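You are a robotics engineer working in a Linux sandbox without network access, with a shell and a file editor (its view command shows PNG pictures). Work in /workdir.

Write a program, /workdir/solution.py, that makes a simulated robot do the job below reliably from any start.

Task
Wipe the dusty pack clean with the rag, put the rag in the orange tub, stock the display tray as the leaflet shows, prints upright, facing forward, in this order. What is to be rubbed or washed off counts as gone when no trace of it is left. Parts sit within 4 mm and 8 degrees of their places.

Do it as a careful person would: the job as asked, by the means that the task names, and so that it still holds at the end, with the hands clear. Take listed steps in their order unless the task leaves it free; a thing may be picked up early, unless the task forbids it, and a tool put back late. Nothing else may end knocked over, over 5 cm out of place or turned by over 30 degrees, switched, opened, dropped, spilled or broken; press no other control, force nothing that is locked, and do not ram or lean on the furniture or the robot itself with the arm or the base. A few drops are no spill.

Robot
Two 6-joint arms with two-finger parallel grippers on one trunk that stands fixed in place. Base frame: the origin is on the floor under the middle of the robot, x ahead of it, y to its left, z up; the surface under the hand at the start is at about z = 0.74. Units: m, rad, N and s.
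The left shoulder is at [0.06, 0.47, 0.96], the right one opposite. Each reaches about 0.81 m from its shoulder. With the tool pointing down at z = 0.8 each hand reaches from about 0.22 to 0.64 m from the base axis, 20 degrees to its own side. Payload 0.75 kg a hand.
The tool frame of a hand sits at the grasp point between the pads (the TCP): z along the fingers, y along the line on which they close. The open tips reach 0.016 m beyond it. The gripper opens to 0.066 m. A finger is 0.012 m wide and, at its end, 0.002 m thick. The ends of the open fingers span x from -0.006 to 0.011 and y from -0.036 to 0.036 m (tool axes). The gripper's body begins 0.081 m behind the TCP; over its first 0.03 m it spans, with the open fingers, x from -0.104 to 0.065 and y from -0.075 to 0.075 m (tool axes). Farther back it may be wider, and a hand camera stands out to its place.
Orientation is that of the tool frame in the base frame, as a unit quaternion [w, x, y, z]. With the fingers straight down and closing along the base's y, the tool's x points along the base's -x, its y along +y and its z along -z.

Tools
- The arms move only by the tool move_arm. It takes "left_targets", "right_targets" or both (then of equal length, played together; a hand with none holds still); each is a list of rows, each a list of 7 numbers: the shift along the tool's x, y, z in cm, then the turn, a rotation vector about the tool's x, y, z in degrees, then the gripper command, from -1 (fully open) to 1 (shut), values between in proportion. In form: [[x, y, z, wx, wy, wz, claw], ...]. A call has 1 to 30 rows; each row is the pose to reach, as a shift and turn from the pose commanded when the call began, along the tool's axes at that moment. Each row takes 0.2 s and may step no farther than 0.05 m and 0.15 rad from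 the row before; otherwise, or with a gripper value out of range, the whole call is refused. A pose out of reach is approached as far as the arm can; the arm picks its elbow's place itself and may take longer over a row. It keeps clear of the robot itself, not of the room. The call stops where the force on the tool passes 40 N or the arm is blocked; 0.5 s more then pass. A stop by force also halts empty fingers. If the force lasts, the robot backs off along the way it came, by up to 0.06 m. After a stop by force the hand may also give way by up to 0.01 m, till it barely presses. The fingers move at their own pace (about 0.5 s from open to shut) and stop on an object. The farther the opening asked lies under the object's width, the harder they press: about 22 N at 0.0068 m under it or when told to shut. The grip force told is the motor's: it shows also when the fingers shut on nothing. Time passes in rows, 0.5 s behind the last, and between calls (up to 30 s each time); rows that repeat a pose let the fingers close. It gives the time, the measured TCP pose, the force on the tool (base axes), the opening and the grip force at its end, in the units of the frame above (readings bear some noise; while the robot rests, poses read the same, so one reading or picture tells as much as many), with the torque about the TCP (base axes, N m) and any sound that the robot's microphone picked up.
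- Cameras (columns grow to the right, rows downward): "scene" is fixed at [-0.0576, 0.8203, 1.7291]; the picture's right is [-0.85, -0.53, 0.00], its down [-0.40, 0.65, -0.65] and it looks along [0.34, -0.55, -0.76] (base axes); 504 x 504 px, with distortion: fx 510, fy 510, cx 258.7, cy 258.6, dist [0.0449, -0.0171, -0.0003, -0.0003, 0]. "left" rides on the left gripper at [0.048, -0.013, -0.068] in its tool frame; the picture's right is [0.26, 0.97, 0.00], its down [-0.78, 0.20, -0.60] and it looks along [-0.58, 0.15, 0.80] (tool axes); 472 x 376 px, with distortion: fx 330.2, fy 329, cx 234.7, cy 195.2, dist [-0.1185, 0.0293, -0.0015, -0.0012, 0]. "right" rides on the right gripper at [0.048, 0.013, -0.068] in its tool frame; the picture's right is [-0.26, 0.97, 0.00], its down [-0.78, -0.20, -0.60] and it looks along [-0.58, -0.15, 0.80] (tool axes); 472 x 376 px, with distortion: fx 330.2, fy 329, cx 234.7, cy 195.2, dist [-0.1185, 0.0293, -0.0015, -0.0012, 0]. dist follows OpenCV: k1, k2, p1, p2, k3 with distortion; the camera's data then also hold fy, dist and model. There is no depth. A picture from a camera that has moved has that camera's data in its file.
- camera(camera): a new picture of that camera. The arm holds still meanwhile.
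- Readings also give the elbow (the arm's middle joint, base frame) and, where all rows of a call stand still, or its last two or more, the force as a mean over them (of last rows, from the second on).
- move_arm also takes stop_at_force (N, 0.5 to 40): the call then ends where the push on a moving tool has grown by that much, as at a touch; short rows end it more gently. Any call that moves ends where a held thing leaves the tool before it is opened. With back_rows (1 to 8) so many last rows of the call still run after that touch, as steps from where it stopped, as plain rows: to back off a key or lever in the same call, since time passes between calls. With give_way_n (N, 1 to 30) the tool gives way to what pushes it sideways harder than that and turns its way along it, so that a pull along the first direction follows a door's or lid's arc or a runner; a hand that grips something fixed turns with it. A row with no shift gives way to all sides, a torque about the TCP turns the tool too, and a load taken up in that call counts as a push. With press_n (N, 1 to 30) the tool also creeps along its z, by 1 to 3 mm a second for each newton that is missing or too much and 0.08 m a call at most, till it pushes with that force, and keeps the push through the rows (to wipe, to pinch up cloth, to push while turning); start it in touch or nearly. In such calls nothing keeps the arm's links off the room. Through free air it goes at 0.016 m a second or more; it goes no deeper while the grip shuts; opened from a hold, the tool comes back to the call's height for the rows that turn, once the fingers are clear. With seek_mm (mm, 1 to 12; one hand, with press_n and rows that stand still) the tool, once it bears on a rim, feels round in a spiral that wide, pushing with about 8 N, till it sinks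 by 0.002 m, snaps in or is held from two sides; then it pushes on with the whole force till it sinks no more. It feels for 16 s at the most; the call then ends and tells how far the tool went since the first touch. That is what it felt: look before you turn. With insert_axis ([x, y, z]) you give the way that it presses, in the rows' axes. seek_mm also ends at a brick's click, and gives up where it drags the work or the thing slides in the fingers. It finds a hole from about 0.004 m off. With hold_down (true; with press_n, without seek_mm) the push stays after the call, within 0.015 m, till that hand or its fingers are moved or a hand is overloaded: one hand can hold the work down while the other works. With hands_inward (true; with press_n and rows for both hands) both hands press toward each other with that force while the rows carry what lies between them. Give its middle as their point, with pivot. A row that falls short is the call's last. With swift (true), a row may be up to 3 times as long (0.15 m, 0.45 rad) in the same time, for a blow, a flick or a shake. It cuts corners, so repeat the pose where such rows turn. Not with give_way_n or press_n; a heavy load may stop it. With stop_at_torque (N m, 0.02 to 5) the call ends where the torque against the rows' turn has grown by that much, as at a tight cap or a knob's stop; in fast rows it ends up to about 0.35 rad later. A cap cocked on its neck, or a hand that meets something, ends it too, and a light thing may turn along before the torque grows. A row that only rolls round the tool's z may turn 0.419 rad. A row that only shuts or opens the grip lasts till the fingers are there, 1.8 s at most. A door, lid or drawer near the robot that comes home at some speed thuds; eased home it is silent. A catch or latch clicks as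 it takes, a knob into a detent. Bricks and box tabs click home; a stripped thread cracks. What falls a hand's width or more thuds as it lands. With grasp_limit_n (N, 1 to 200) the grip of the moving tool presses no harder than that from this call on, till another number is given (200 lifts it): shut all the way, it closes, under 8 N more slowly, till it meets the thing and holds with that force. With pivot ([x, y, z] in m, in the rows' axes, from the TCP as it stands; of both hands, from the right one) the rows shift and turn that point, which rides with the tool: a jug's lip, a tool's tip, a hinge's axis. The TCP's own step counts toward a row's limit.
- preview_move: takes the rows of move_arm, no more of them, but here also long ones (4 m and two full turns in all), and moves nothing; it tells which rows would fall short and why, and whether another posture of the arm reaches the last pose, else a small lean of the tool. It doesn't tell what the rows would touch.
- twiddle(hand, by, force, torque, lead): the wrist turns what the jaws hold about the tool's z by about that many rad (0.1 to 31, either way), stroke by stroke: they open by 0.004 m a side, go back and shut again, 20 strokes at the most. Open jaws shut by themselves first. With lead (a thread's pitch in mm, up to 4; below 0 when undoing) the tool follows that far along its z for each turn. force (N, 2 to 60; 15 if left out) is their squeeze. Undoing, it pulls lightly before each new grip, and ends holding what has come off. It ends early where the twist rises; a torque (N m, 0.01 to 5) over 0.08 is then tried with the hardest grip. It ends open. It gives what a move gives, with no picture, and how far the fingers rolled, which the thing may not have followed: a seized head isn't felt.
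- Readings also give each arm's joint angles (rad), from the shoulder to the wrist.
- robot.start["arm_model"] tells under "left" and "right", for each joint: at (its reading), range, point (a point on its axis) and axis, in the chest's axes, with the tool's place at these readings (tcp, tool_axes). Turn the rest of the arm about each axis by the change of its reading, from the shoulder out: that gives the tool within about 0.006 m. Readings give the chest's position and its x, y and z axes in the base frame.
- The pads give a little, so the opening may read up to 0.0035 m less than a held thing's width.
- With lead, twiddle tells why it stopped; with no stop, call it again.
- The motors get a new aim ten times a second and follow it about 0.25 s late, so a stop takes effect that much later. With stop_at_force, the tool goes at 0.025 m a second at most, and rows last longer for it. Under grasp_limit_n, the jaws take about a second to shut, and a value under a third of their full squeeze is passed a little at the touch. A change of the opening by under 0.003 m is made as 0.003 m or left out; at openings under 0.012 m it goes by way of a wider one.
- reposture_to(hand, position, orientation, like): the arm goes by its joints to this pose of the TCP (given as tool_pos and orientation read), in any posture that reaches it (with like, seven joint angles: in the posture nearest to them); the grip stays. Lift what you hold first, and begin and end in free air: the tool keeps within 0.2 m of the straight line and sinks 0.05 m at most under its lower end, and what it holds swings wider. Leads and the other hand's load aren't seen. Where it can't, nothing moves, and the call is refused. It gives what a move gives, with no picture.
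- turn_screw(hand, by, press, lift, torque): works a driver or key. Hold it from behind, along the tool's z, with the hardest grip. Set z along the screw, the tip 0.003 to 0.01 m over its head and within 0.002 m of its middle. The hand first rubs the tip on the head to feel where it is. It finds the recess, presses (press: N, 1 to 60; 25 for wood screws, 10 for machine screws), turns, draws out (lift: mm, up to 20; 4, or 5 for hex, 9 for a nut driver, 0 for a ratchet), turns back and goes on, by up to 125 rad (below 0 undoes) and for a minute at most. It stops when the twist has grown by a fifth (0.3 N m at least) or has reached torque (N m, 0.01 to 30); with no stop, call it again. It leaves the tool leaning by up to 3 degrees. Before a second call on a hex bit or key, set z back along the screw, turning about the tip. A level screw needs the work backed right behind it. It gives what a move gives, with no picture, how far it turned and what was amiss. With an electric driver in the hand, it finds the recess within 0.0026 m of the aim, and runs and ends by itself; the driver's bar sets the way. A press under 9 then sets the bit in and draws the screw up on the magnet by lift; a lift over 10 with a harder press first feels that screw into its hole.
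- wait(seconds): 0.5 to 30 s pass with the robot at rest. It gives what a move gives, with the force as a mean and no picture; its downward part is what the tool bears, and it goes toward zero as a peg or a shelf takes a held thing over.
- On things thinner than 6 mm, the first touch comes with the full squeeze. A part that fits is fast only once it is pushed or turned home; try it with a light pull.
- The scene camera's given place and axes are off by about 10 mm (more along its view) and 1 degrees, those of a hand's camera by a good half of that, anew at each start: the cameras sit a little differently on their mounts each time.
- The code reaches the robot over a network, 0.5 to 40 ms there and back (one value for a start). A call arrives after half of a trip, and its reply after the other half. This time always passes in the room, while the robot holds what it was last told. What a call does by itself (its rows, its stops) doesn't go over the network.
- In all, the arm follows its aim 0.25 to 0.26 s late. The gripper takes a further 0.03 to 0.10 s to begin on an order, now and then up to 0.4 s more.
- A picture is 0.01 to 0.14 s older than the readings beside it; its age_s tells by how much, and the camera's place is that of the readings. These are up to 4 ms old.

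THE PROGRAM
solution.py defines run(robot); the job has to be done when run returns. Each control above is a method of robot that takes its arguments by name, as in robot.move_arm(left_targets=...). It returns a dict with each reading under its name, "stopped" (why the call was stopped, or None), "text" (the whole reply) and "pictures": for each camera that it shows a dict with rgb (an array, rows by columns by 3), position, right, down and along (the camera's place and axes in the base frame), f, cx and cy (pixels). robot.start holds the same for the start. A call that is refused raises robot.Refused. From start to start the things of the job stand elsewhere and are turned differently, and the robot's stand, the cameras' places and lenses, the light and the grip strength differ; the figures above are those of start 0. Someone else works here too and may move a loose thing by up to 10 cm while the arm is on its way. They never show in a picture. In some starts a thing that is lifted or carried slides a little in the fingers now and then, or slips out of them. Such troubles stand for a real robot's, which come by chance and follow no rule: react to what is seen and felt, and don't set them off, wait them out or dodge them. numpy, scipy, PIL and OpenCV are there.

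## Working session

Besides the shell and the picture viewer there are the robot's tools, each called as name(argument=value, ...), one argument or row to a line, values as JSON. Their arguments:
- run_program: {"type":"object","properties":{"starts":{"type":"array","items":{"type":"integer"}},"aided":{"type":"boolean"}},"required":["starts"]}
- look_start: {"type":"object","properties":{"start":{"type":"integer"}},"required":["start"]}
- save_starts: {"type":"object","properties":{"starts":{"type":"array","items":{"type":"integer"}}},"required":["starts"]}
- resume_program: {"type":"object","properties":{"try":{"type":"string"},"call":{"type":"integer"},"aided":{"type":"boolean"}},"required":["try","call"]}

Start 0 reads:
t: 0.0
left_tool_pos: [0.3018, 0.7413, 1.0702]
left_orientation: [-0.01, -0.002, 1.0, -0.01]
left_force: [-0.3, 0.3, 0.4]
left_ft_torque: [-0.03, 0.01, -0.01]
left_opening: 0.0659
left_grip_force: 0.0
left_joint angles: [-0.841, 0.033, 0.0, 1.497, -0.003, 1.639, -0.84]
left_elbow: [0.106, 0.5219, 1.2579]
right_tool_pos: [0.3307, -0.1222, 0.9977]
right_orientation: [-0.007, -0.003, 1.0, -0.008]
right_force: [0.4, -0.2, 0.7]
right_ft_torque: [0.0, 0.0, -0.01]
right_opening: 0.0659
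right_grip_force: 0.0
right_joint angles: [0.909, 0.304, 0.0, 1.372, 0.002, 1.489, 0.902]
right_elbow: [0.1499, -0.354, 1.2279]
chest position: [-0.0, -0.0001, 0.9598]
chest axes: [[1.0, 0.0, 0.0], [0.0, 1.0, 0.0], [0.0, 0.0, 1.0]]
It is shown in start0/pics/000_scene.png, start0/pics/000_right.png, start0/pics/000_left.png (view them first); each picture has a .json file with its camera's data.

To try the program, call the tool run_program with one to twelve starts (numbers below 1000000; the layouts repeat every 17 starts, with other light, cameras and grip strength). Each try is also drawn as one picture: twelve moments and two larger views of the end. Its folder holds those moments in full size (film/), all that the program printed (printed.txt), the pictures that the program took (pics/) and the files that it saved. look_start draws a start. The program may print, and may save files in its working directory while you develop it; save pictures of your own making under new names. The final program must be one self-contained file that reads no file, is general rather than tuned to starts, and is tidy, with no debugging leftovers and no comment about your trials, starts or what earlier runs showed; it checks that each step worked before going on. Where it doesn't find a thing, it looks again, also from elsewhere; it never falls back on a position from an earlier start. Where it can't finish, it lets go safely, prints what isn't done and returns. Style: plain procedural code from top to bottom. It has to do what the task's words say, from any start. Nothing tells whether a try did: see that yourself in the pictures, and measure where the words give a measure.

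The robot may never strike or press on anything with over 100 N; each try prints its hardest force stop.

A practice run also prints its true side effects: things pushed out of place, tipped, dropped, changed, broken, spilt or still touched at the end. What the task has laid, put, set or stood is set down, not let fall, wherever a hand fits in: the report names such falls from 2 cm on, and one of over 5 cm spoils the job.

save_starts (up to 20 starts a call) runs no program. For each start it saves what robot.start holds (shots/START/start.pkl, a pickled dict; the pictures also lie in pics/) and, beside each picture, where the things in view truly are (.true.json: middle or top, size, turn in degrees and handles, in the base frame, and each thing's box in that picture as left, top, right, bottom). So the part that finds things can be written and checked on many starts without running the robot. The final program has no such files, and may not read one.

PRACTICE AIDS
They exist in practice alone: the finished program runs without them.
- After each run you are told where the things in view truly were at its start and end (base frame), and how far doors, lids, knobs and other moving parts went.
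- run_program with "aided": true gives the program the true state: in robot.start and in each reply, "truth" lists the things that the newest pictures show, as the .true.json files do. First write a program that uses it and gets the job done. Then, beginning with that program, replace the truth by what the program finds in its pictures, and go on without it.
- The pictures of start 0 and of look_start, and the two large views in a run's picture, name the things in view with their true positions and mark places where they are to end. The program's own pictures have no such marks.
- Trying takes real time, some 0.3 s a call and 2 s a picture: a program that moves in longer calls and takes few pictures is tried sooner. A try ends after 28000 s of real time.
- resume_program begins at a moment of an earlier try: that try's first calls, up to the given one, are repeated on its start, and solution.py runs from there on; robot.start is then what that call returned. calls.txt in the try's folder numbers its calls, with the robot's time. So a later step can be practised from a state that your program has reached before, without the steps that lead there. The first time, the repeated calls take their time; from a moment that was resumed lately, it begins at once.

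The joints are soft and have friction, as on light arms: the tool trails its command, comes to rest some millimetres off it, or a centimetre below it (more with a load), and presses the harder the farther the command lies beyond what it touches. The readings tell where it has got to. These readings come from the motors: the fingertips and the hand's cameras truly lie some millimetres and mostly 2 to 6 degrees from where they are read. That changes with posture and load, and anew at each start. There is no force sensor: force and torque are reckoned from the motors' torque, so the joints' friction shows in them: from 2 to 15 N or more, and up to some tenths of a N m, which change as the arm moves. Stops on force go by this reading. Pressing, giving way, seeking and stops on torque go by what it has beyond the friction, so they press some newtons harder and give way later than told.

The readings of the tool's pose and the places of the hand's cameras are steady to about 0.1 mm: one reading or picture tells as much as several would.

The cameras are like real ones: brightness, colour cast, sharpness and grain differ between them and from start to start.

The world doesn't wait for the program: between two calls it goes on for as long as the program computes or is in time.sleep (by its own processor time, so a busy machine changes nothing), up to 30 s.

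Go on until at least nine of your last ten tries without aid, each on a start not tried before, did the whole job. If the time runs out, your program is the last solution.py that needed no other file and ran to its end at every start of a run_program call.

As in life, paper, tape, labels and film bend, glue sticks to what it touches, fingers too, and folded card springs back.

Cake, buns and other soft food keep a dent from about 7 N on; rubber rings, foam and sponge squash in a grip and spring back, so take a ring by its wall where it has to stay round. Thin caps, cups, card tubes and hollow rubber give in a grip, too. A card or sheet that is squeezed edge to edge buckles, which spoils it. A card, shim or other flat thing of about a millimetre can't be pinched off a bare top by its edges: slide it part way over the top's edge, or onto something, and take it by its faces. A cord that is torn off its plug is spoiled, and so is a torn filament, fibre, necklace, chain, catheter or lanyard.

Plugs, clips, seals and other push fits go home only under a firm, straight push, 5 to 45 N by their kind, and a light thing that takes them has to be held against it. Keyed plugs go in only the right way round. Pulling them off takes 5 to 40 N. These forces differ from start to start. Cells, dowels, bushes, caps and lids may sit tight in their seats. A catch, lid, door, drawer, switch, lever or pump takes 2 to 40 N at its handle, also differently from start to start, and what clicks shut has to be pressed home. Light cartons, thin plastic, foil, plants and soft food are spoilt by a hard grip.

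```bash
cd /workdir; ls -laR . | head -50; cat start0/pics/*.json; nproc; python3 -V
```

```text
.:
total 16
drwxr-xr-x  4 agent agent 4096 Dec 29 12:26 .
drwxr-xr-x 22 root  root  4096 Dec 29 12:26 ..
drwxr-xr-x  2 agent agent 4096 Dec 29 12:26 pics
drwxr-xr-x  3 agent agent 4096 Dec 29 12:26 start0

./pics:
total 8
drwxr-xr-x 2 agent agent 4096 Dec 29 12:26 .
drwxr-xr-x 4 agent agent 4096 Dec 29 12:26 ..

./start0:
total 12
drwxr-xr-x 3 agent agent 4096 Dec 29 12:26 .
drwxr-xr-x 4 agent agent 4096 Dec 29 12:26 ..
drwxr-xr-x 2 agent agent 4096 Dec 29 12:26 pics

./start0/pics:
total 924
drwxr-xr-x 2 agent agent   4096 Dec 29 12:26 .
drwxr-xr-x 3 agent agent   4096 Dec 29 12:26 ..
-rw-r--r-- 1 agent agent    279 Jan  1  1970 000_left.json
-rw-r--r-- 1 agent agent 210452 Jan  1  1970 000_left.png
-rw-r--r-- 1 agent agent    280 Jan  1  1970 000_right.json
-rw-r--r-- 1 agent agent 280792 Jan  1  1970 000_right.png
-rw-r--r-- 1 agent agent    279 Jan  1  1970 000_scene.json
-rw-r--r-- 1 agent agent 426547 Jan  1  1970 000_scene.png
{"position": [0.2554, 0.7301, 1.1391], "right": [-0.2608, 0.9653, -0.0147], "down": [0.7861, 0.2212, 0.5772], "along": [0.5604, 0.1389, -0.8165], "f": 330.2, "cx": 234.7, "cy": 195.2, "fy": 329.0, "dist": [-0.1185, 0.0293, -0.0015, -0.0012, 0], "model": "radial", "age_s": 0.022}{"position": [0.2842, -0.1091, 1.0663], "right": [0.2492, 0.9683, -0.0211], "down": [0.7848, -0.1891, 0.5902], "along": [0.5675, -0.1637, -0.807], "f": 330.2, "cx": 234.7, "cy": 195.2, "fy": 329.0, "dist": [-0.1185, 0.0293, -0.0015, -0.0012, 0], "model": "radial", "age_s": 0.041}{"position": [-0.0576, 0.8203, 1.7291], "right": [-0.8497, -0.5273, 0.0], "down": [-0.4015, 0.6468, -0.6484], "along": [0.3419, -0.5509, -0.7613], "f": 510.0, "cx": 258.7, "cy": 258.6, "fy": 510.0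, "dist": [0.0449, -0.0171, -0.0003, -0.0003, 0], "model": "radial", "age_s": 0.02}2
Python 3.13.15
```

View /workdir/start0/pics/000_scene.png

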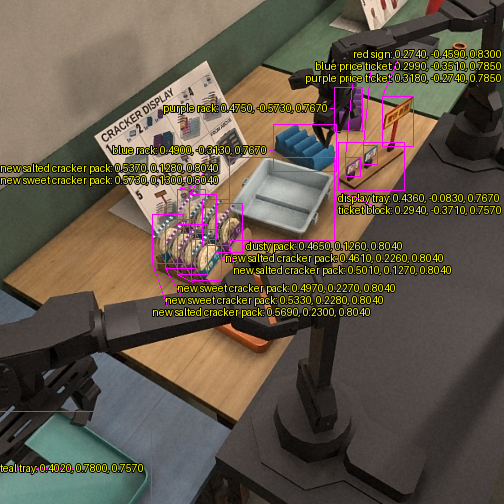

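View /workdir/start0/pics/000_right.png

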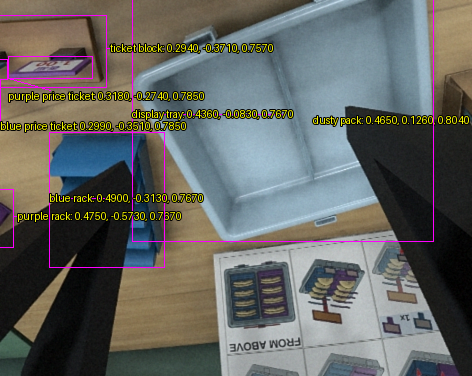

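View /workdir/start0/pics/000_left.png

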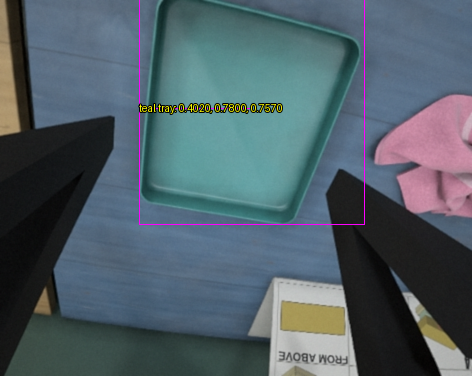

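save_starts(
  starts=[0,1,2,3,4,5,6,7,8,9,10,11,12,13,14,15,16],
)

```text
shots/0: start.pkl, pics/000_scene.true.json, pics/000_right.true.json, pics/000_left.true.json
shots/1: start.pkl, pics/000_scene.true.json, pics/000_right.true.json, pics/000_left.true.json
shots/2: start.pkl, pics/000_scene.true.json, pics/000_right.true.json, pics/000_left.true.json
shots/3: start.pkl, pics/000_scene.true.json, pics/000_right.true.json, pics/000_left.true.json
shots/4: start.pkl, pics/000_scene.true.json, pics/000_right.true.json, pics/000_left.true.json
shots/5: start.pkl, pics/000_scene.true.json, pics/000_right.true.json, pics/000_left.true.json
shots/6: start.pkl, pics/000_scene.true.json, pics/000_right.true.json, pics/000_left.true.json
shots/7: start.pkl, pics/000_scene.true.json, pics/000_right.true.json, pics/000_left.true.json
shots/8: start.pkl, pics/000_scene.true.json, pics/000_right.true.json, pics/000_left.true.json
shots/9: start.pkl, pics/000_scene.true.json, pics/000_right.true.json, pics/000_left.true.json
shots/10: start.pkl, pics/000_scene.true.json, pics/000_right.true.json, pics/000_left.true.json
shots/11: start.pkl, pics/000_scene.true.json, pics/000_right.true.json, pics/000_left.true.json
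shots/12: start.pkl, pics/000_scene.true.json, pics/000_right.true.json, pics/000_left.true.json
shots/13: start.pkl, pics/000_scene.true.json, pics/000_right.true.json, pics/000_left.true.json
shots/14: start.pkl, pics/000_scene.true.json, pics/000_right.true.json, pics/000_left.true.json
shots/15: start.pkl, pics/000_scene.true.json, pics/000_right.true.json, pics/000_left.true.json
shots/16: start.pkl, pics/000_scene.true.json, pics/000_right.true.json, pics/000_left.true.json
```

```bash
cd /workdir; ls -R shots/0; cat shots/0/pics/000_scene.true.json; echo; python3 -c "
import pickle
s=pickle.load(open('shots/0/start.pkl','rb'))
for k,v in s.items():
    if k=='pictures':
        for c,p in v.items(): print(c,{a:(b if a!='rgb' else b.shape) for a,b in p.items()})
    else: print(k,repr(v))
"; pip list 2>/dev/null; which gcc g++ cc; free -g
```

```text
shots/0:
pics
start.pkl

shots/0/pics:
000_left.json
000_left.png
000_left.true.json
000_right.json
000_right.png
000_right.true.json
000_scene.json
000_scene.png
000_scene.true.json
{"time_s": 0.0, "things": [{"name": "dusty pack", "centre": [0.465, 0.126, 0.804], "size": [0.086, 0.124, 0.019], "yaw": -88.0, "tilt": 75, "foot_top_z": [0.742, 0.867], "box": [215, 203, 242, 252]}, {"name": "display tray", "centre": [0.436, -0.083, 0.767], "size": [0.243, 0.234, 0.055], "yaw": -83.0, "tilt": 0, "foot_top_z": [0.74, 0.795], "box": [229, 157, 334, 240]}, {"name": "purple rack", "centre": [0.475, -0.573, 0.767], "size": [0.096, 0.171, 0.055], "yaw": -155.0, "tilt": 0, "foot_top_z": [0.74, 0.795], "box": [334, 87, 362, 131]}, {"name": "new sweet cracker pack", "centre": [0.497, 0.227, 0.804], "size": [0.086, 0.124, 0.019], "yaw": -88.0, "tilt": 75, "foot_top_z": [0.742, 0.867], "box": [177, 224, 207, 274]}, {"name": "new sweet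 cracker pack", "centre": [0.533, 0.228, 0.804], "size": [0.086, 0.124, 0.019], "yaw": -88.0, "tilt": 75, "foot_top_z": [0.742, 0.867], "box": [165, 219, 195, 268]}, {"name": "new sweet cracker pack", "centre": [0.573, 0.13, 0.804], "size": [0.086, 0.124, 0.019], "yaw": -88.0, "tilt": 75, "foot_top_z": [0.742, 0.867], "box": [177, 189, 205, 233]}, {"name": "purple price ticket", "centre": [0.318, -0.274, 0.785], "size": [0.056, 0.003, 0.06], "yaw": -104.0, "tilt": 0, "foot_top_z": [0.755, 0.815], "box": [345, 157, 360, 176]}, {"name": "blue rack", "centre": [0.49, -0.313, 0.767], "size": [0.096, 0.171, 0.055], "yaw": -105.0, "tilt": 0, "foot_top_z": [0.74, 0.795], "box": [273, 124, 336, 171]}, {"name": "new salted cracker pack", "centre": [0.461, 0.226, 0.804], "size": [0.086, 0.124, 0.019], "yaw": -88.0, "tilt": 75, "foot_top_z": [0.742, 0.867], "box": [191, 229, 221, 280]}, {"name": "new salted cracker pack", "centre": [0.501, 0.127, 0.804], "size": [0.086, 0.124, 0.019], "yaw": -88.0, "tilt": 75, "foot_top_z": [0.742, 0.867], "box": [202, 199, 229, 245]}, {"name": "new salted cracker pack", "centre": [0.537, 0.128, 0.804], "size": [0.086, 0.124, 0.019], "yaw": -88.0, "tilt": 75, "foot_top_z": [0.742, 0.867], "box": [189, 194, 216, 239]}, {"name": "new salted cracker pack", "centre": [0.569, 0.23, 0.804], "size": [0.086, 0.124, 0.019], "yaw": -88.0, "tilt": 75, "foot_top_z": [0.742, 0.867], "box": [152, 214, 183, 263]}, {"name": "blue price ticket", "centre": [0.299, -0.351, 0.785], "size": [0.056, 0.003, 0.06], "yaw": -104.0, "tilt": 0, "foot_top_z": [0.755, 0.815], "box": [363, 145, 377, 164]}, {"name": "red sign", "centre": [0.274, -0.459, 0.83], "size": [0.13, 0.003, 0.15], "yaw": -104.0, "tilt": 2, "foot_top_z": [0.755, 0.905], "box": [382, 96, 413, 146]}, {"name":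 "teal tray", "centre": [0.402, 0.78, 0.757], "size": [0.22, 0.26, 0.035], "yaw": -90.0, "tilt": 0, "foot_top_z": [0.74, 0.775], "box": [-4, 411, 151, 521]}, {"name": "ticket block", "centre": [0.294, -0.371, 0.757], "size": [0.24, 0.06, 0.035], "yaw": -104.0, "tilt": 0, "foot_top_z": [0.74, 0.775], "box": [338, 142, 404, 190]}]}
stopped None
text 't: 0.0\nleft_tool_pos: [0.3018, 0.7413, 1.0702]\nleft_orientation: [-0.01, -0.002, 1.0, -0.01]\nleft_force: [-0.3, 0.3, 0.4]\nleft_ft_torque: [-0.03, 0.01, -0.01]\nleft_opening: 0.0659\nleft_grip_force: 0.0\nleft_joint angles: [-0.841, 0.033, 0.0, 1.497, -0.003, 1.639, -0.84]\nleft_elbow: [0.106, 0.5219, 1.2579]\nright_tool_pos: [0.3307, -0.1222, 0.9977]\nright_orientation: [-0.007, -0.003, 1.0, -0.008]\nright_force: [0.4, -0.2, 0.7]\nright_ft_torque: [0.0, 0.0, -0.01]\nright_opening: 0.0659\nright_grip_force: 0.0\nright_joint angles: [0.909, 0.304, 0.0, 1.372, 0.002, 1.489, 0.902]\nright_elbow: [0.1499, -0.354, 1.2279]\nchest position: [-0.0, -0.0001, 0.9598]\nchest axes: [[1.0, 0.0, 0.0], [0.0, 1.0, 0.0], [0.0, 0.0, 1.0]]'
t 0.0
left_tool_pos [0.3018, 0.7413, 1.0702]
left_orientation [-0.01, -0.002, 1.0, -0.01]
left_force [-0.3, 0.3, 0.4]
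left_ft_torque [-0.03, 0.01, -0.01]
left_opening 0.0659
left_grip_force 0.0
left_joint angles [-0.841, 0.033, 0.0, 1.497, -0.003, 1.639, -0.84]
left_elbow [0.106, 0.5219, 1.2579]
right_tool_pos [0.3307, -0.1222, 0.9977]
right_orientation [-0.007, -0.003, 1.0, -0.008]
right_force [0.4, -0.2, 0.7]
right_ft_torque [0.0, 0.0, -0.01]
right_opening 0.0659
right_grip_force 0.0
right_joint angles [0.909, 0.304, 0.0, 1.372, 0.002, 1.489, 0.902]
right_elbow [0.1499, -0.354, 1.2279]
chest position [-0.0, -0.0001, 0.9598]
chest axes [[1.0, 0.0, 0.0], [0.0, 1.0, 0.0], [0.0, 0.0, 1.0]]
scene {'position': array([-0.0576,  0.8203,  1.7291]), 'right': array([-0.8497, -0.5273,  0.    ]), 'down': array([-0.4015,  0.6468, -0.6484]), 'along': array([ 0.3419, -0.5509, -0.7613]), 'f': 510.0, 'cx': 258.7, 'cy': 258.6, 'fy': 510.0, 'dist': array([ 0.0449, -0.0171, -0.0003, -0.0003,  0.    ]), 'model': 'radial', 'age_s': 0.02, 'rgb': (504, 504, 3)}
right {'position': array([ 0.2842, -0.1091,  1.0663]), 'right': array([ 0.2492,  0.9683, -0.0211]), 'down': array([ 0.7848, -0.1891,  0.5902]), 'along': array([ 0.5675, -0.1637, -0.807 ]), 'f': 330.2, 'cx': 234.7, 'cy': 195.2, 'fy': 329.0, 'dist': array([-0.1185,  0.0293, -0.0015, -0.0012,  0.    ]), 'model': 'radial', 'age_s': 0.041, 'rgb': (376, 472, 3)}
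left {'position': array([0.2554, 0.7301, 1.1391]), 'right': array([-0.2608,  0.9653, -0.0147]), 'down': array([0.7861, 0.2212, 0.5772]), 'along': array([ 0.5604,  0.1389, -0.8165]), 'f': 330.2, 'cx': 234.7, 'cy': 195.2, 'fy': 329.0, 'dist': array([-0.1185,  0.0293, -0.0015, -0.0012,  0.    ]), 'model': 'radial', 'age_s': 0.022, 'rgb': (376, 472, 3)}
arm_model {'left': {'at': [-0.8416, 0.03264, 0.0, 1.49784, -0.00297, 1.63869, -0.83898], 'range': [[-3.05433, 3.05433], [-1.81514, 1.22173], [0.0, 0.0], [0.03491, 3.10669], [-3.05433, 3.05433], [-1.8326, 2.19911], [-3.05433, 3.05433]], 'point': [[0.06, 0.47, -0.0481], [0.06, 0.47, 0.0], [0.06, 0.47, 0.0], [0.1062, 0.5217, 0.2979], [0.2393, 0.6707, 0.3059], [0.3059, 0.7452, 0.31], [0.3037, 0.7433, 0.2053]], 'axis': [[0.0, 0.0, -1.0], [-0.7457, 0.6663, 0.0], [0.0, 0.0, 0.0], [-0.7457, 0.6663, 0.0], [-0.6658, -0.7451, -0.0402], [-0.7458, 0.6662, 0.003], [0.0207, 0.0187, 0.9996]], 'slides': [False, False, False, False, False, False, False], 'tcp': [0.3019, 0.7415, 0.1103], 'tool_axes': [[-0.9998, -0.0033, 0.0199], [-0.0037, 0.9998, -0.0186], [-0.0199, -0.0187, -0.9996]]}, 'right': {'at': [0.90914, 0.30369, 0.0, 1.37131, 0.00122, 1.48824, 0.90251], 'range': [[-3.05433, 3.05433], [-1.81514, 1.22173], [0.0, 0.0], [0.03491, 3.10669], [-3.05433, 3.05433], [-1.8326, 2.19911], [-3.05433, 3.05433]], 'point': [[0.06, -0.47, -0.048], [0.06, -0.47, 0.0], [0.06, -0.47, 0.0], [0.15, -0.3544, 0.2685], [0.2723, -0.1975, 0.2477], [0.3334, -0.119, 0.2373], [0.3319, -0.1207, 0.1326]], 'axis': [[0.0, 0.0, 1.0], [-0.7889, 0.6145, 0.0], [0.0, 0.0, 0.0], [-0.7889, 0.6145, 0.0], [0.6112, 0.7847, -0.104], [-0.7888, 0.6146, 0.0012], [-0.0142, -0.0162, -0.9998]], 'slides': [False, False, False, False, False, False, False], 'tcp': [0.3306, -0.1223, 0.0376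], 'tool_axes': [[-0.9999, -0.0056, 0.0135], [-0.0058, 0.9999, -0.0162], [-0.0134, -0.0162, -0.9998]]}}
               total        used        free      shared  buff/cache   available
Mem:               3           0           3           0           0           3
Swap:              0           0           0which: no gcc in (/usr/local/sbin:/usr/local/bin:/usr/sbin:/usr/bin:/sbin:/bin)
which: no g++ in (/usr/local/sbin:/usr/local/bin:/usr/sbin:/usr/bin:/sbin:/bin)
which: no cc in (/usr/local/sbin:/usr/local/bin:/usr/sbin:/usr/bin:/sbin:/bin)
```

```bash
cd /workdir; mkdir -p tmp; python3 -c "
import pickle,numpy as np,cv2
from PIL import Image
ims=[]
for i in range(17):
    s=pickle.load(open(f'shots/{i}/start.pkl','rb'))
    ims.append(s['pictures']['scene']['rgb'])
    print(i,s['left_tool_pos'],s['right_tool_pos'],s['scene']['position'],s['scene']['along'],s['scene']['f'],s['scene']['rgb'].shape,s['left']['rgb'].shape,s['left']['f'], s['chest position'])
Image.fromarray(cv2.resize(ims[0],None,fx=2.5,fy=2.5,interpolation=cv2.INTER_CUBIC)).save('tmp/s0.png')
ims=[cv2.resize(x,(504,504)) for x in ims]
ims.append(ims[0]*0)
for k in range(2):
    a=ims[9*k:9*k+9]
    Image.fromarray(np.vstack([np.hstack(a[3*r:3*r+3]) for r in range(3)])).save(f'tmp/m{k}.png')
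"; python3 -c "import cv2,scipy,numpy,PIL;print(cv2.__version__,scipy.__version__,numpy.__version__,PIL.__version__)"; python3 -c "import matplotlib"
```

```text
4.12.0 1.16.1 2.3.5 12.3.0Traceback (most recent call last):
  File "<string>", line 8, in <module>
    print(i,s['left_tool_pos'],s['right_tool_pos'],s['scene']['position'],s['scene']['along'],s['scene']['f'],s['scene']['rgb'].shape,s['left']['rgb'].shape,s['left']['f'], s['chest position'])
                                                   ~^^^^^^^^^
KeyError: 'scene'
Traceback (most recent call last):
  File "<string>", line 1, in <module>
    import matplotlib
ModuleNotFoundError: No module named 'matplotlib'
```

View /workdir/tmp/s0.png

```text
The path /workdir/tmp/s0.png does not exist. Please provide a valid path.
```

View /workdir/tmp/m0.png

```text
The path /workdir/tmp/m0.png does not exist. Please provide a valid path.
```

View /workdir/tmp/m1.png

```text
The path /workdir/tmp/m1.png does not exist. Please provide a valid path.
```

```bash
cd /workdir; mkdir -p tmp; python3 -c "
import pickle,numpy as np,cv2
from PIL import Image
ims=[]
for i in range(17):
    s=pickle.load(open(f'shots/{i}/start.pkl','rb'))
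    p=s['pictures']
    ims.append(p['scene']['rgb'])
    print(i,s['left_tool_pos'],s['right_tool_pos'],p['scene']['position'],p['scene']['along'],p['scene']['f'],p['scene']['rgb'].shape,p['left']['rgb'].shape,p['left']['f'], s['chest position'], s['arm_model']['left']['point'][1])
Image.fromarray(cv2.resize(ims[0],None,fx=2.5,fy=2.5,interpolation=cv2.INTER_CUBIC)).save('tmp/s0.png')
ims=[cv2.resize(x,(504,504)) for x in ims]
ims.append(ims[0]*0)
for k in range(2):
    a=ims[9*k:9*k+9]
    Image.fromarray(np.vstack([np.hstack(a[3*r:3*r+3]) for r in range(3)])).save(f'tmp/m{k}.png')
"
```

```text
0 [0.3018, 0.7413, 1.0702] [0.3307, -0.1222, 0.9977] [-0.0576  0.8203  1.7291] [ 0.3419 -0.5509 -0.7613] 510.0 (504, 504, 3) (376, 472, 3) 330.2 [-0.0, -0.0001, 0.9598] [0.06, 0.47, 0.0]
1 [0.3114, 0.1688, 1.0977] [0.3273, -0.1329, 1.0534] [ 0.2647 -0.8868  1.4847] [ 0.1576  0.7144 -0.6818] 552.0 (504, 504, 3) (376, 472, 3) 330.2 [-0.0001, 0.0001, 0.9599] [0.06, 0.47, 0.0]
2 [0.4032, 0.2929, 1.0452] [0.3482, -0.0449, 0.9663] [-0.2269 -1.1743  2.2369] [ 0.3373  0.5825 -0.7395] 680.2 (504, 504, 3) (376, 472, 3) 330.2 [0.0001, -0.0001, 0.9599] [0.06, 0.47, 0.0]
3 [0.263, 0.1221, 1.0928] [0.3252, -0.1385, 1.0322] [-0.009   1.1811  2.0376] [ 0.1861 -0.7018 -0.6877] 680.2 (504, 504, 3) (376, 472, 3) 330.2 [0.0, -0.0, 0.96] [0.06, 0.47, 0.0]
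4 [0.3075, 0.7349, 1.0292] [0.3969, -0.1261, 0.9673] [0.0963 0.7542 1.8198] [ 0.2038 -0.5884 -0.7825] 660.8 (504, 504, 3) (376, 472, 3) 330.2 [0.0001, 0.0001, 0.9601] [0.06, 0.47, 0.0]
5 [0.3849, 0.3722, 1.0133] [0.287, -0.022, 1.0372] [0.1584 0.3006 2.2142] [ 0.1726 -0.1772 -0.9689] 584.4 (504, 504, 3) (376, 472, 3) 330.2 [-0.0, 0.0001, 0.96] [0.06, 0.47, 0.0]
6 [0.3558, 0.2202, 1.066] [0.3472, -0.0568, 1.0164] [-0.2135  1.1056  2.0967] [ 0.2975 -0.6082 -0.7359] 680.2 (504, 504, 3) (376, 472, 3) 330.2 [0.0, -0.0, 0.9601] [0.06, 0.47, 0.0]
7 [0.3106, 0.1711, 1.0856] [0.3429, -0.0771, 0.9665] [ 0.2885 -0.8564  1.5647] [ 0.2056  0.701  -0.6829] 484.0 (504, 504, 3) (376, 472, 3) 330.2 [-0.0001, 0.0002, 0.9598] [0.06, 0.47, 0.0]
8 [0.3145, 0.7263, 0.9592] [0.2716, -0.0979, 1.0742] [-0.2353  1.4736  2.0609] [ 0.2862 -0.7144 -0.6385] 680.2 (504, 504, 3) (376, 472, 3) 330.2 [0.0002, -0.0, 0.9599] [0.06, 0.47, 0.0]
9 [0.3357, 0.7039, 0.9854] [0.3039, -0.1818, 1.0714] [0.0495 0.9233 1.6247] [ 0.2039 -0.6847 -0.6998] 525.4 (504, 504, 3) (376, 472, 3) 330.2 [-0.0, -0.0001, 0.9598] [0.06, 0.47, 0.0]
10 [0.3432, 0.694, 0.9669] [0.3769, -0.1791, 0.9908] [-0.2896  0.9712  1.9812] [ 0.3883 -0.5803 -0.7159] 617.0 (504, 504, 3) (376, 472, 3) 330.2 [0.0002, 0.0, 0.96] [0.06, 0.47, 0.0]
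11 [0.3802, 0.3401, 1.0901] [0.3479, -0.0495, 0.9908] [0.0029 1.2525 2.1129] [ 0.2333 -0.6403 -0.7318] 680.2 (504, 504, 3) (376, 472, 3) 330.2 [-0.0, 0.0, 0.96] [0.06, 0.47, 0.0]
12 [0.3539, 0.2223, 1.0305] [0.3442, -0.0747, 1.0376] [-0.3871  1.5801  2.2647] [ 0.3152 -0.7119 -0.6276] 680.2 (504, 504, 3) (376, 472, 3) 330.2 [-0.0, -0.0001, 0.9598] [0.06, 0.47, 0.0]
13 [0.2988, 0.7428, 1.0225] [0.3401, -0.0909, 0.9675] [-0.2197  0.8804  2.0662] [ 0.3657 -0.4882 -0.7924] 657.7 (504, 504, 3) (376, 472, 3) 330.2 [0.0001, 0.0001, 0.96] [0.06, 0.47, 0.0]
14 [0.3408, 0.2426, 1.0772] [0.2728, -0.095, 1.0638] [-0.2482 -1.2271  2.0756] [ 0.3395  0.6522 -0.6778] 680.2 (504, 504, 3) (376, 472, 3) 330.2 [-0.0001, -0.0, 0.96] [0.06, 0.47, 0.0]
15 [0.3783, 0.1763, 0.9966] [0.3145, -0.1627, 1.0975] [0.296  0.5754 1.6022] [ 0.1381 -0.5902 -0.7953] 487.1 (504, 504, 3) (376, 472, 3) 330.2 [-0.0001, -0.0001, 0.9599] [0.06, 0.47, 0.0]
16 [0.4055, 0.3652, 0.9893] [0.2786, -0.0756, 1.059] [ 0.19   -0.7922  1.5358] [ 0.3136  0.6983 -0.6434] 433.3 (504, 504, 3) (376, 472, 3) 330.2 [0.0001, 0.0, 0.9601] [0.06, 0.47, 0.0]
```

View /workdir/tmp/s0.png

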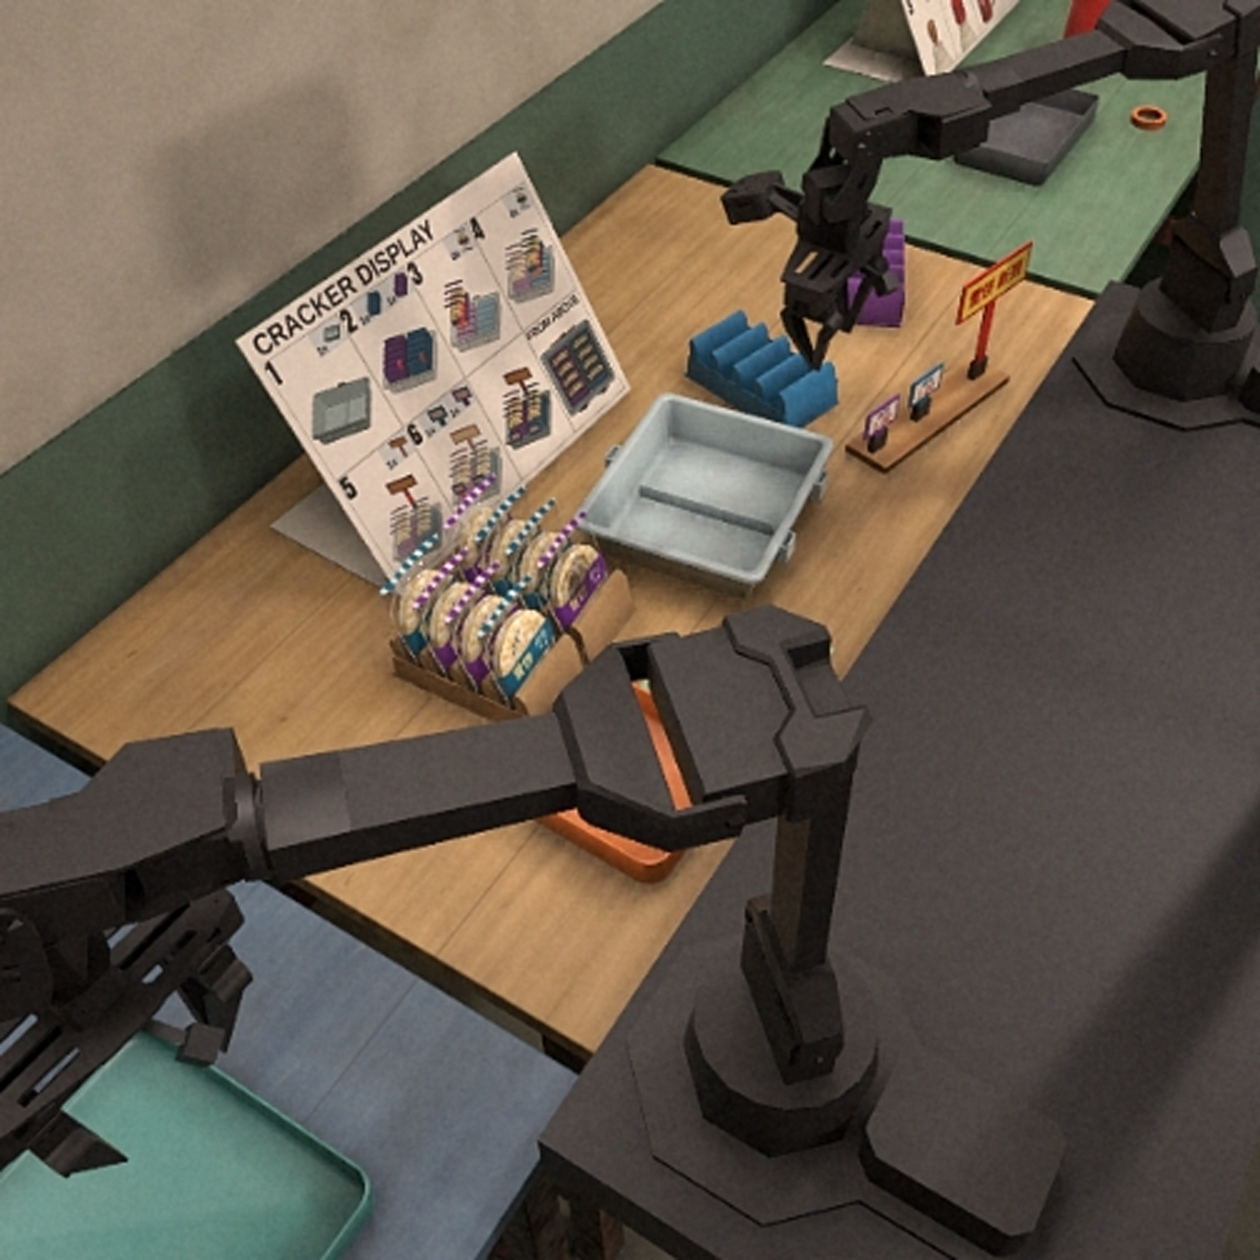

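View /workdir/tmp/m0.png

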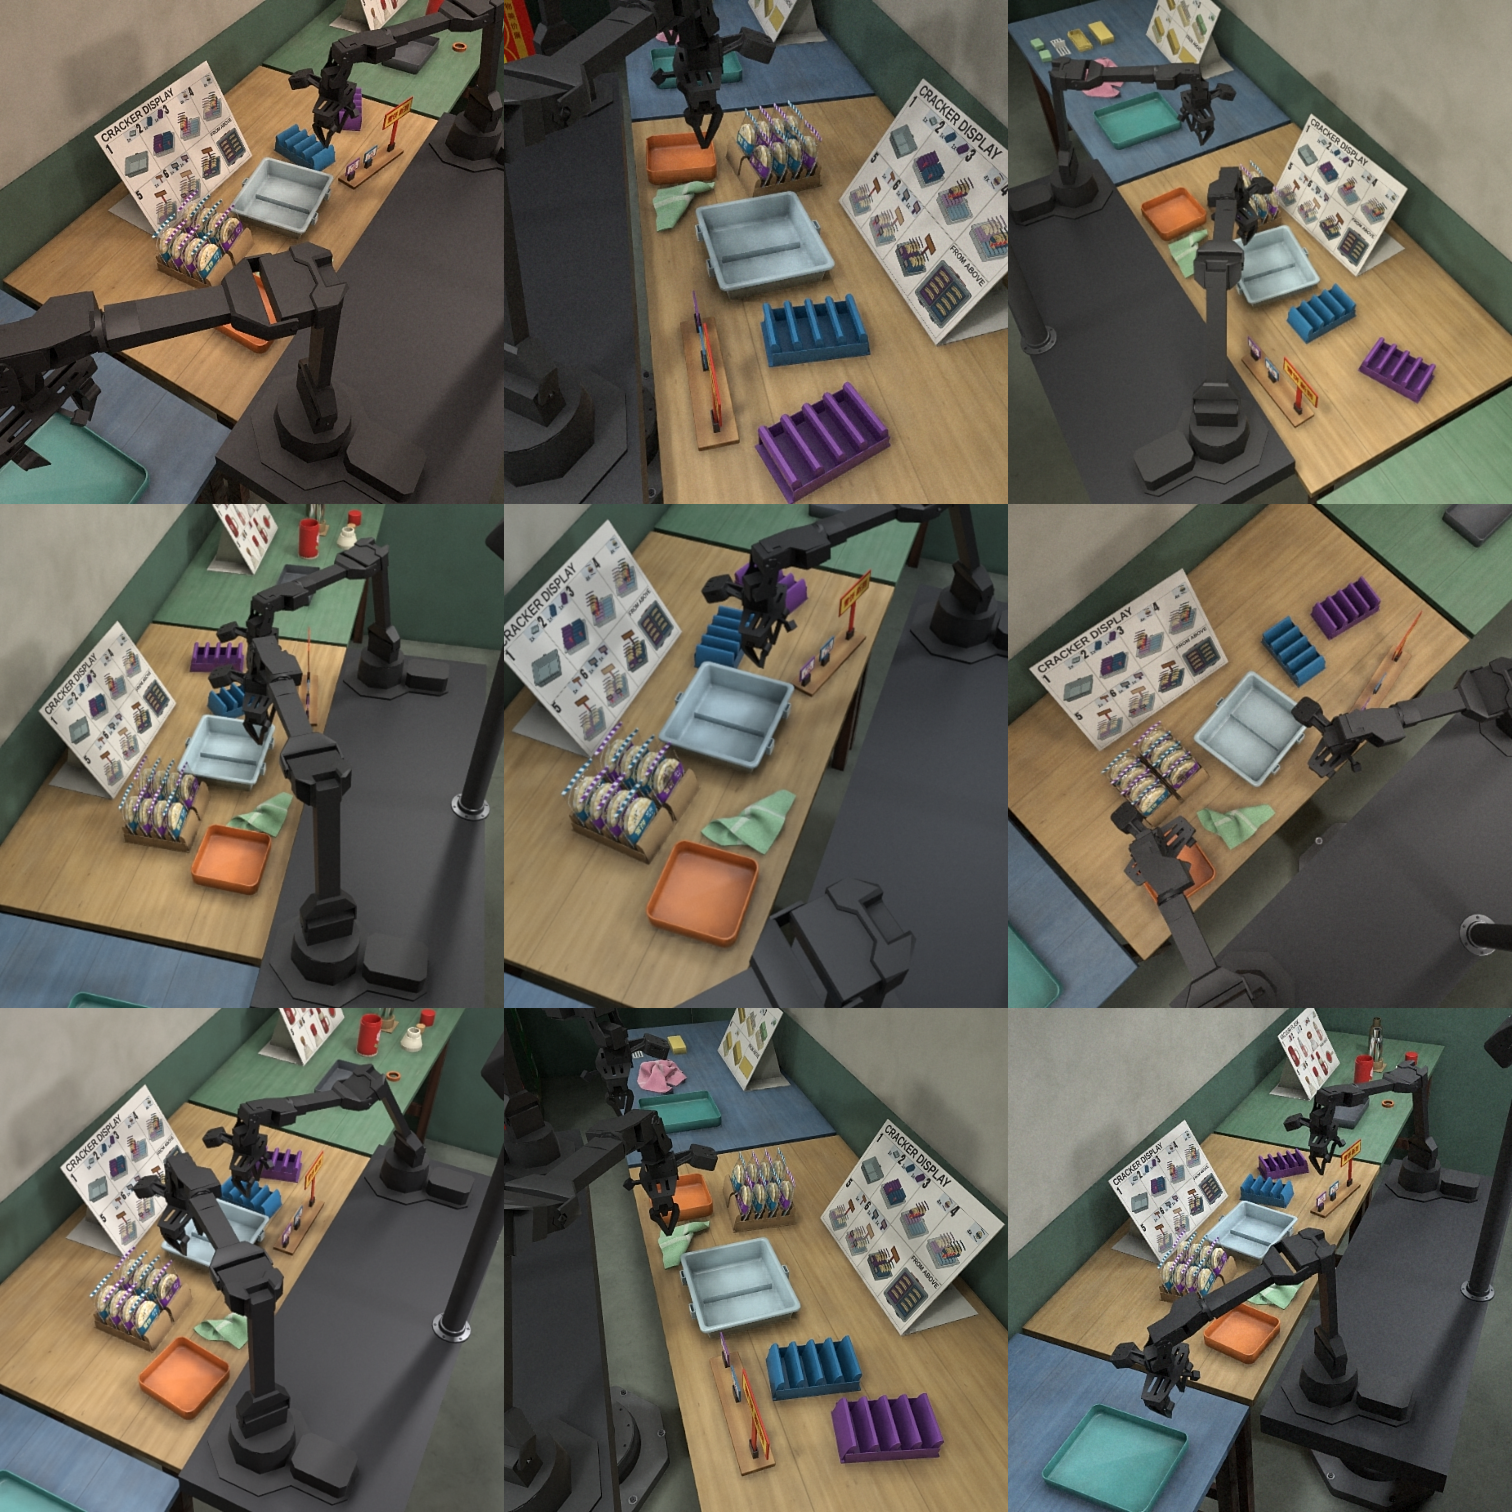

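View /workdir/tmp/m1.png

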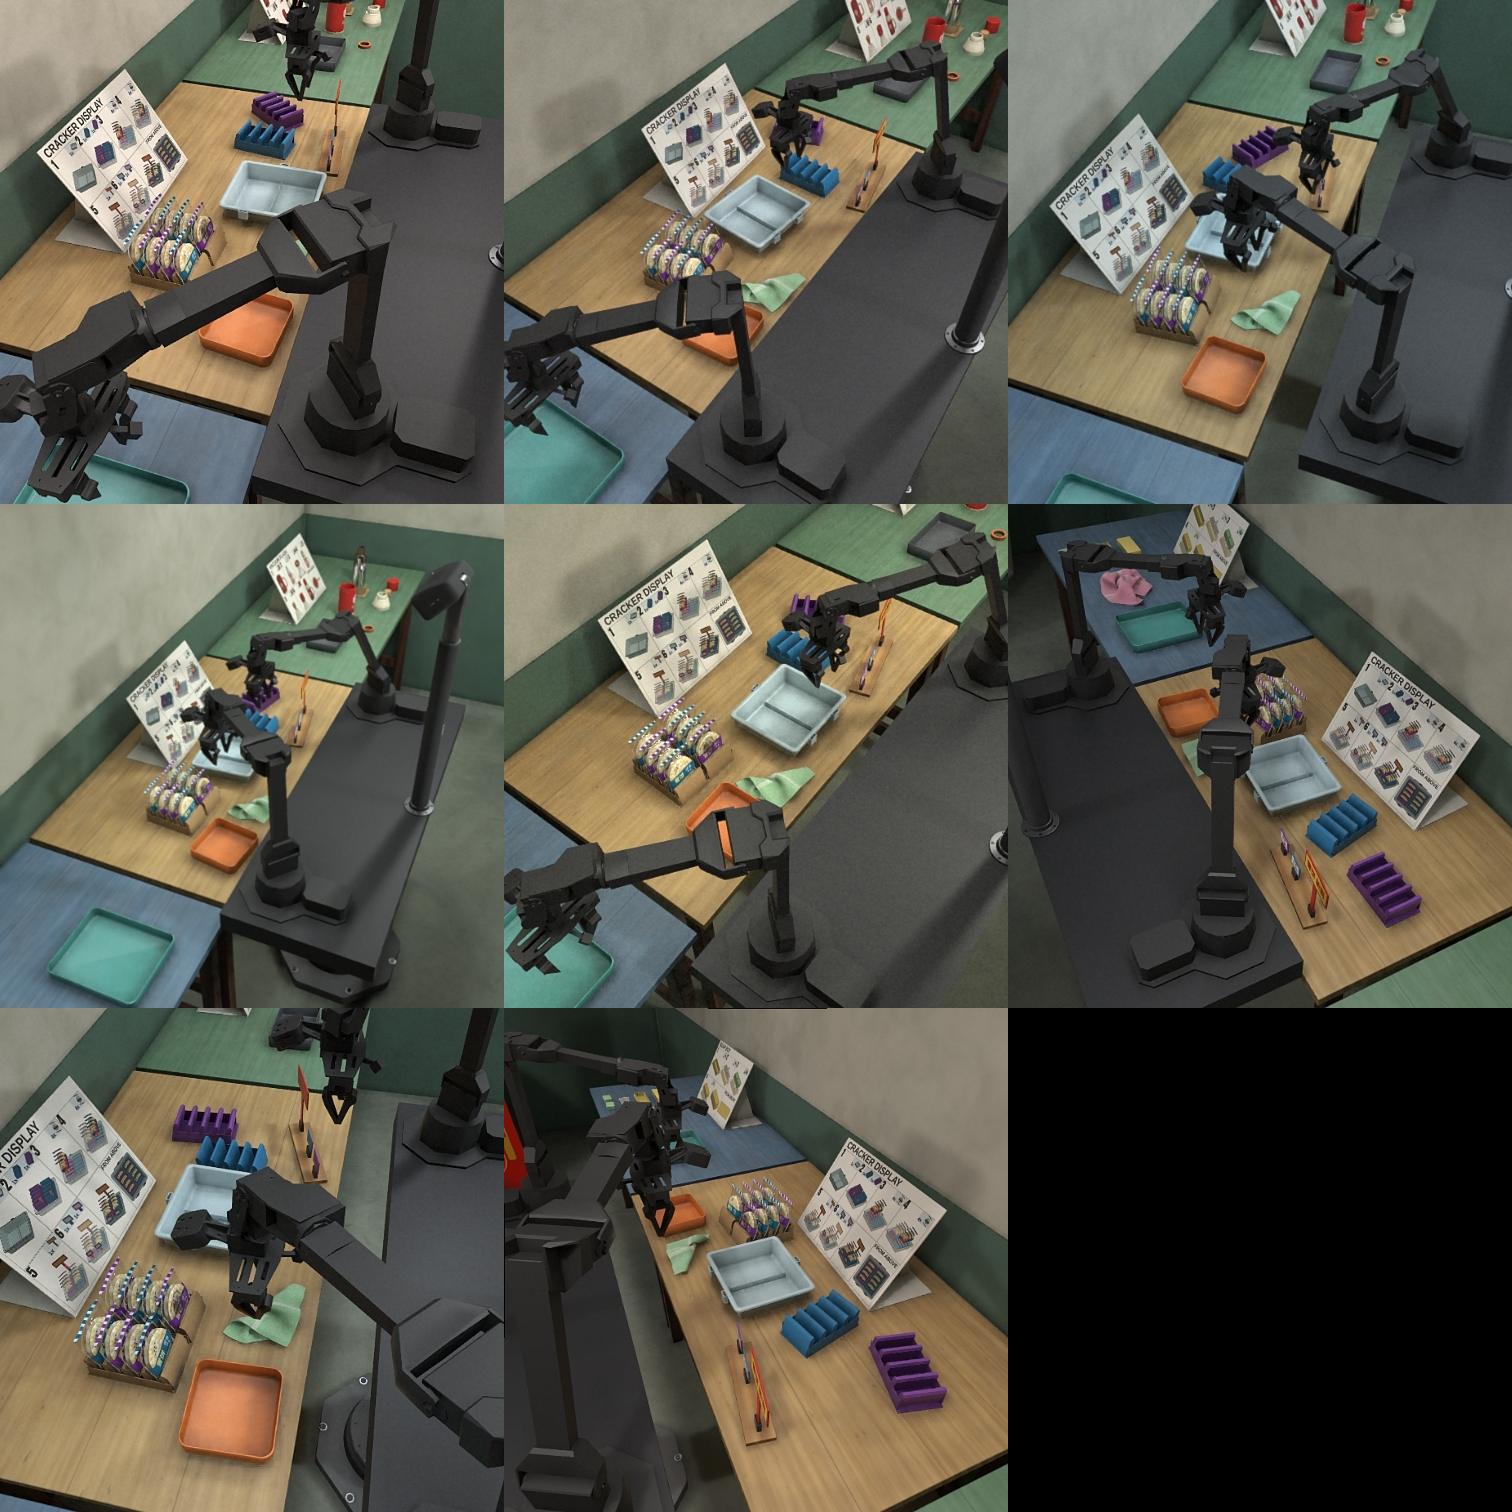

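```bash
cd /workdir; python3 -c "
import json,glob
for i in range(17):
    T={}
    for c in ['scene','left','right']:
        for t in json.load(open(f'shots/{i}/pics/000_{c}.true.json'))['things']:
            T[(t['name'],tuple(t['centre']))]=t
    print('---',i)
    for k,t in sorted(T.items()):
        if i<2 or 'new' not in k[0] and k[0] in ('dusty pack','display tray','purple rack','blue rack','rag','orange tub','ticket block'):
            print('  ',t['name'],t['centre'],t['size'],t['yaw'],t['tilt'],t['foot_top_z'],[ (a,t[a]) for a in t if a not in ('name','centre','size','yaw','tilt','foot_top_z','box')])
" | cut -c1-200
```

```text
--- 0
   blue price ticket [0.299, -0.351, 0.785] [0.056, 0.003, 0.06] -104.0 0 [0.755, 0.815] []
   blue rack [0.49, -0.313, 0.767] [0.096, 0.171, 0.055] -105.0 0 [0.74, 0.795] []
   display tray [0.436, -0.083, 0.767] [0.243, 0.234, 0.055] -83.0 0 [0.74, 0.795] []
   dusty pack [0.465, 0.126, 0.804] [0.086, 0.124, 0.019] -88.0 75 [0.742, 0.867] []
   new salted cracker pack [0.461, 0.226, 0.804] [0.086, 0.124, 0.019] -88.0 75 [0.742, 0.867] []
   new salted cracker pack [0.501, 0.127, 0.804] [0.086, 0.124, 0.019] -88.0 75 [0.742, 0.867] []
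   new salted cracker pack [0.537, 0.128, 0.804] [0.086, 0.124, 0.019] -88.0 75 [0.742, 0.867] []
   new salted cracker pack [0.569, 0.23, 0.804] [0.086, 0.124, 0.019] -88.0 75 [0.742, 0.867] []
   new sweet cracker pack [0.497, 0.227, 0.804] [0.086, 0.124, 0.019] -88.0 75 [0.742, 0.867] []
   new sweet cracker pack [0.533, 0.228, 0.804] [0.086, 0.124, 0.019] -88.0 75 [0.742, 0.867] []
   new sweet cracker pack [0.573, 0.13, 0.804] [0.086, 0.124, 0.019] -88.0 75 [0.742, 0.867] []
   purple price ticket [0.318, -0.274, 0.785] [0.056, 0.003, 0.06] -104.0 0 [0.755, 0.815] []
   purple rack [0.475, -0.573, 0.767] [0.096, 0.171, 0.055] -155.0 0 [0.74, 0.795] []
   red sign [0.274, -0.459, 0.83] [0.13, 0.003, 0.15] -104.0 2 [0.755, 0.905] []
   teal tray [0.402, 0.78, 0.757] [0.22, 0.26, 0.035] -90.0 0 [0.74, 0.775] []
   ticket block [0.294, -0.371, 0.757] [0.24, 0.06, 0.035] -104.0 0 [0.74, 0.775] []Traceback (most recent call last):
  File "<string>", line 7, in <module>
    T[(t['name'],tuple(t['centre']))]=t
                       ~^^^^^^^^^^
KeyError: 'centre'
```

look_start(
  start=1,
)

```text
t: 0.0
left_tool_pos: [0.3114, 0.1688, 1.0977]
left_orientation: [-0.006, 0.002, 1.0, 0.008]
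left_force: [1.3, -0.3, 0.4]
left_ft_torque: [0.0, 0.0, 0.01]
left_opening: 0.066
left_grip_force: 0.1
left_joint angles: [0.876, 0.14, 0.0, 1.269, 0.0, 1.756, 0.871]
left_elbow: [0.1251, 0.3929, 1.2489]
right_tool_pos: [0.3273, -0.1329, 1.0534]
right_orientation: [-0.007, -0.003, 1.0, -0.007]
right_force: [-0.4, 0.8, 1.2]
right_ft_torque: [0.01, 0.0, 0.01]
right_opening: 0.066
right_grip_force: 0.1
right_joint angles: [0.899, 0.262, 0.0, 1.248, 0.003, 1.653, 0.894]
right_elbow: [0.1441, -0.364, 1.2341]
chest position: [-0.0001, 0.0001, 0.9599]
chest axes: [[1.0, -0.0002, 0.0], [0.0002, 1.0, 0.0], [0.0, 0.0, 1.0]]
pictures: runs/002_start1/pics/000_scene.png, runs/002_start1/pics/000_right.png, runs/002_start1/pics/000_left.png
```

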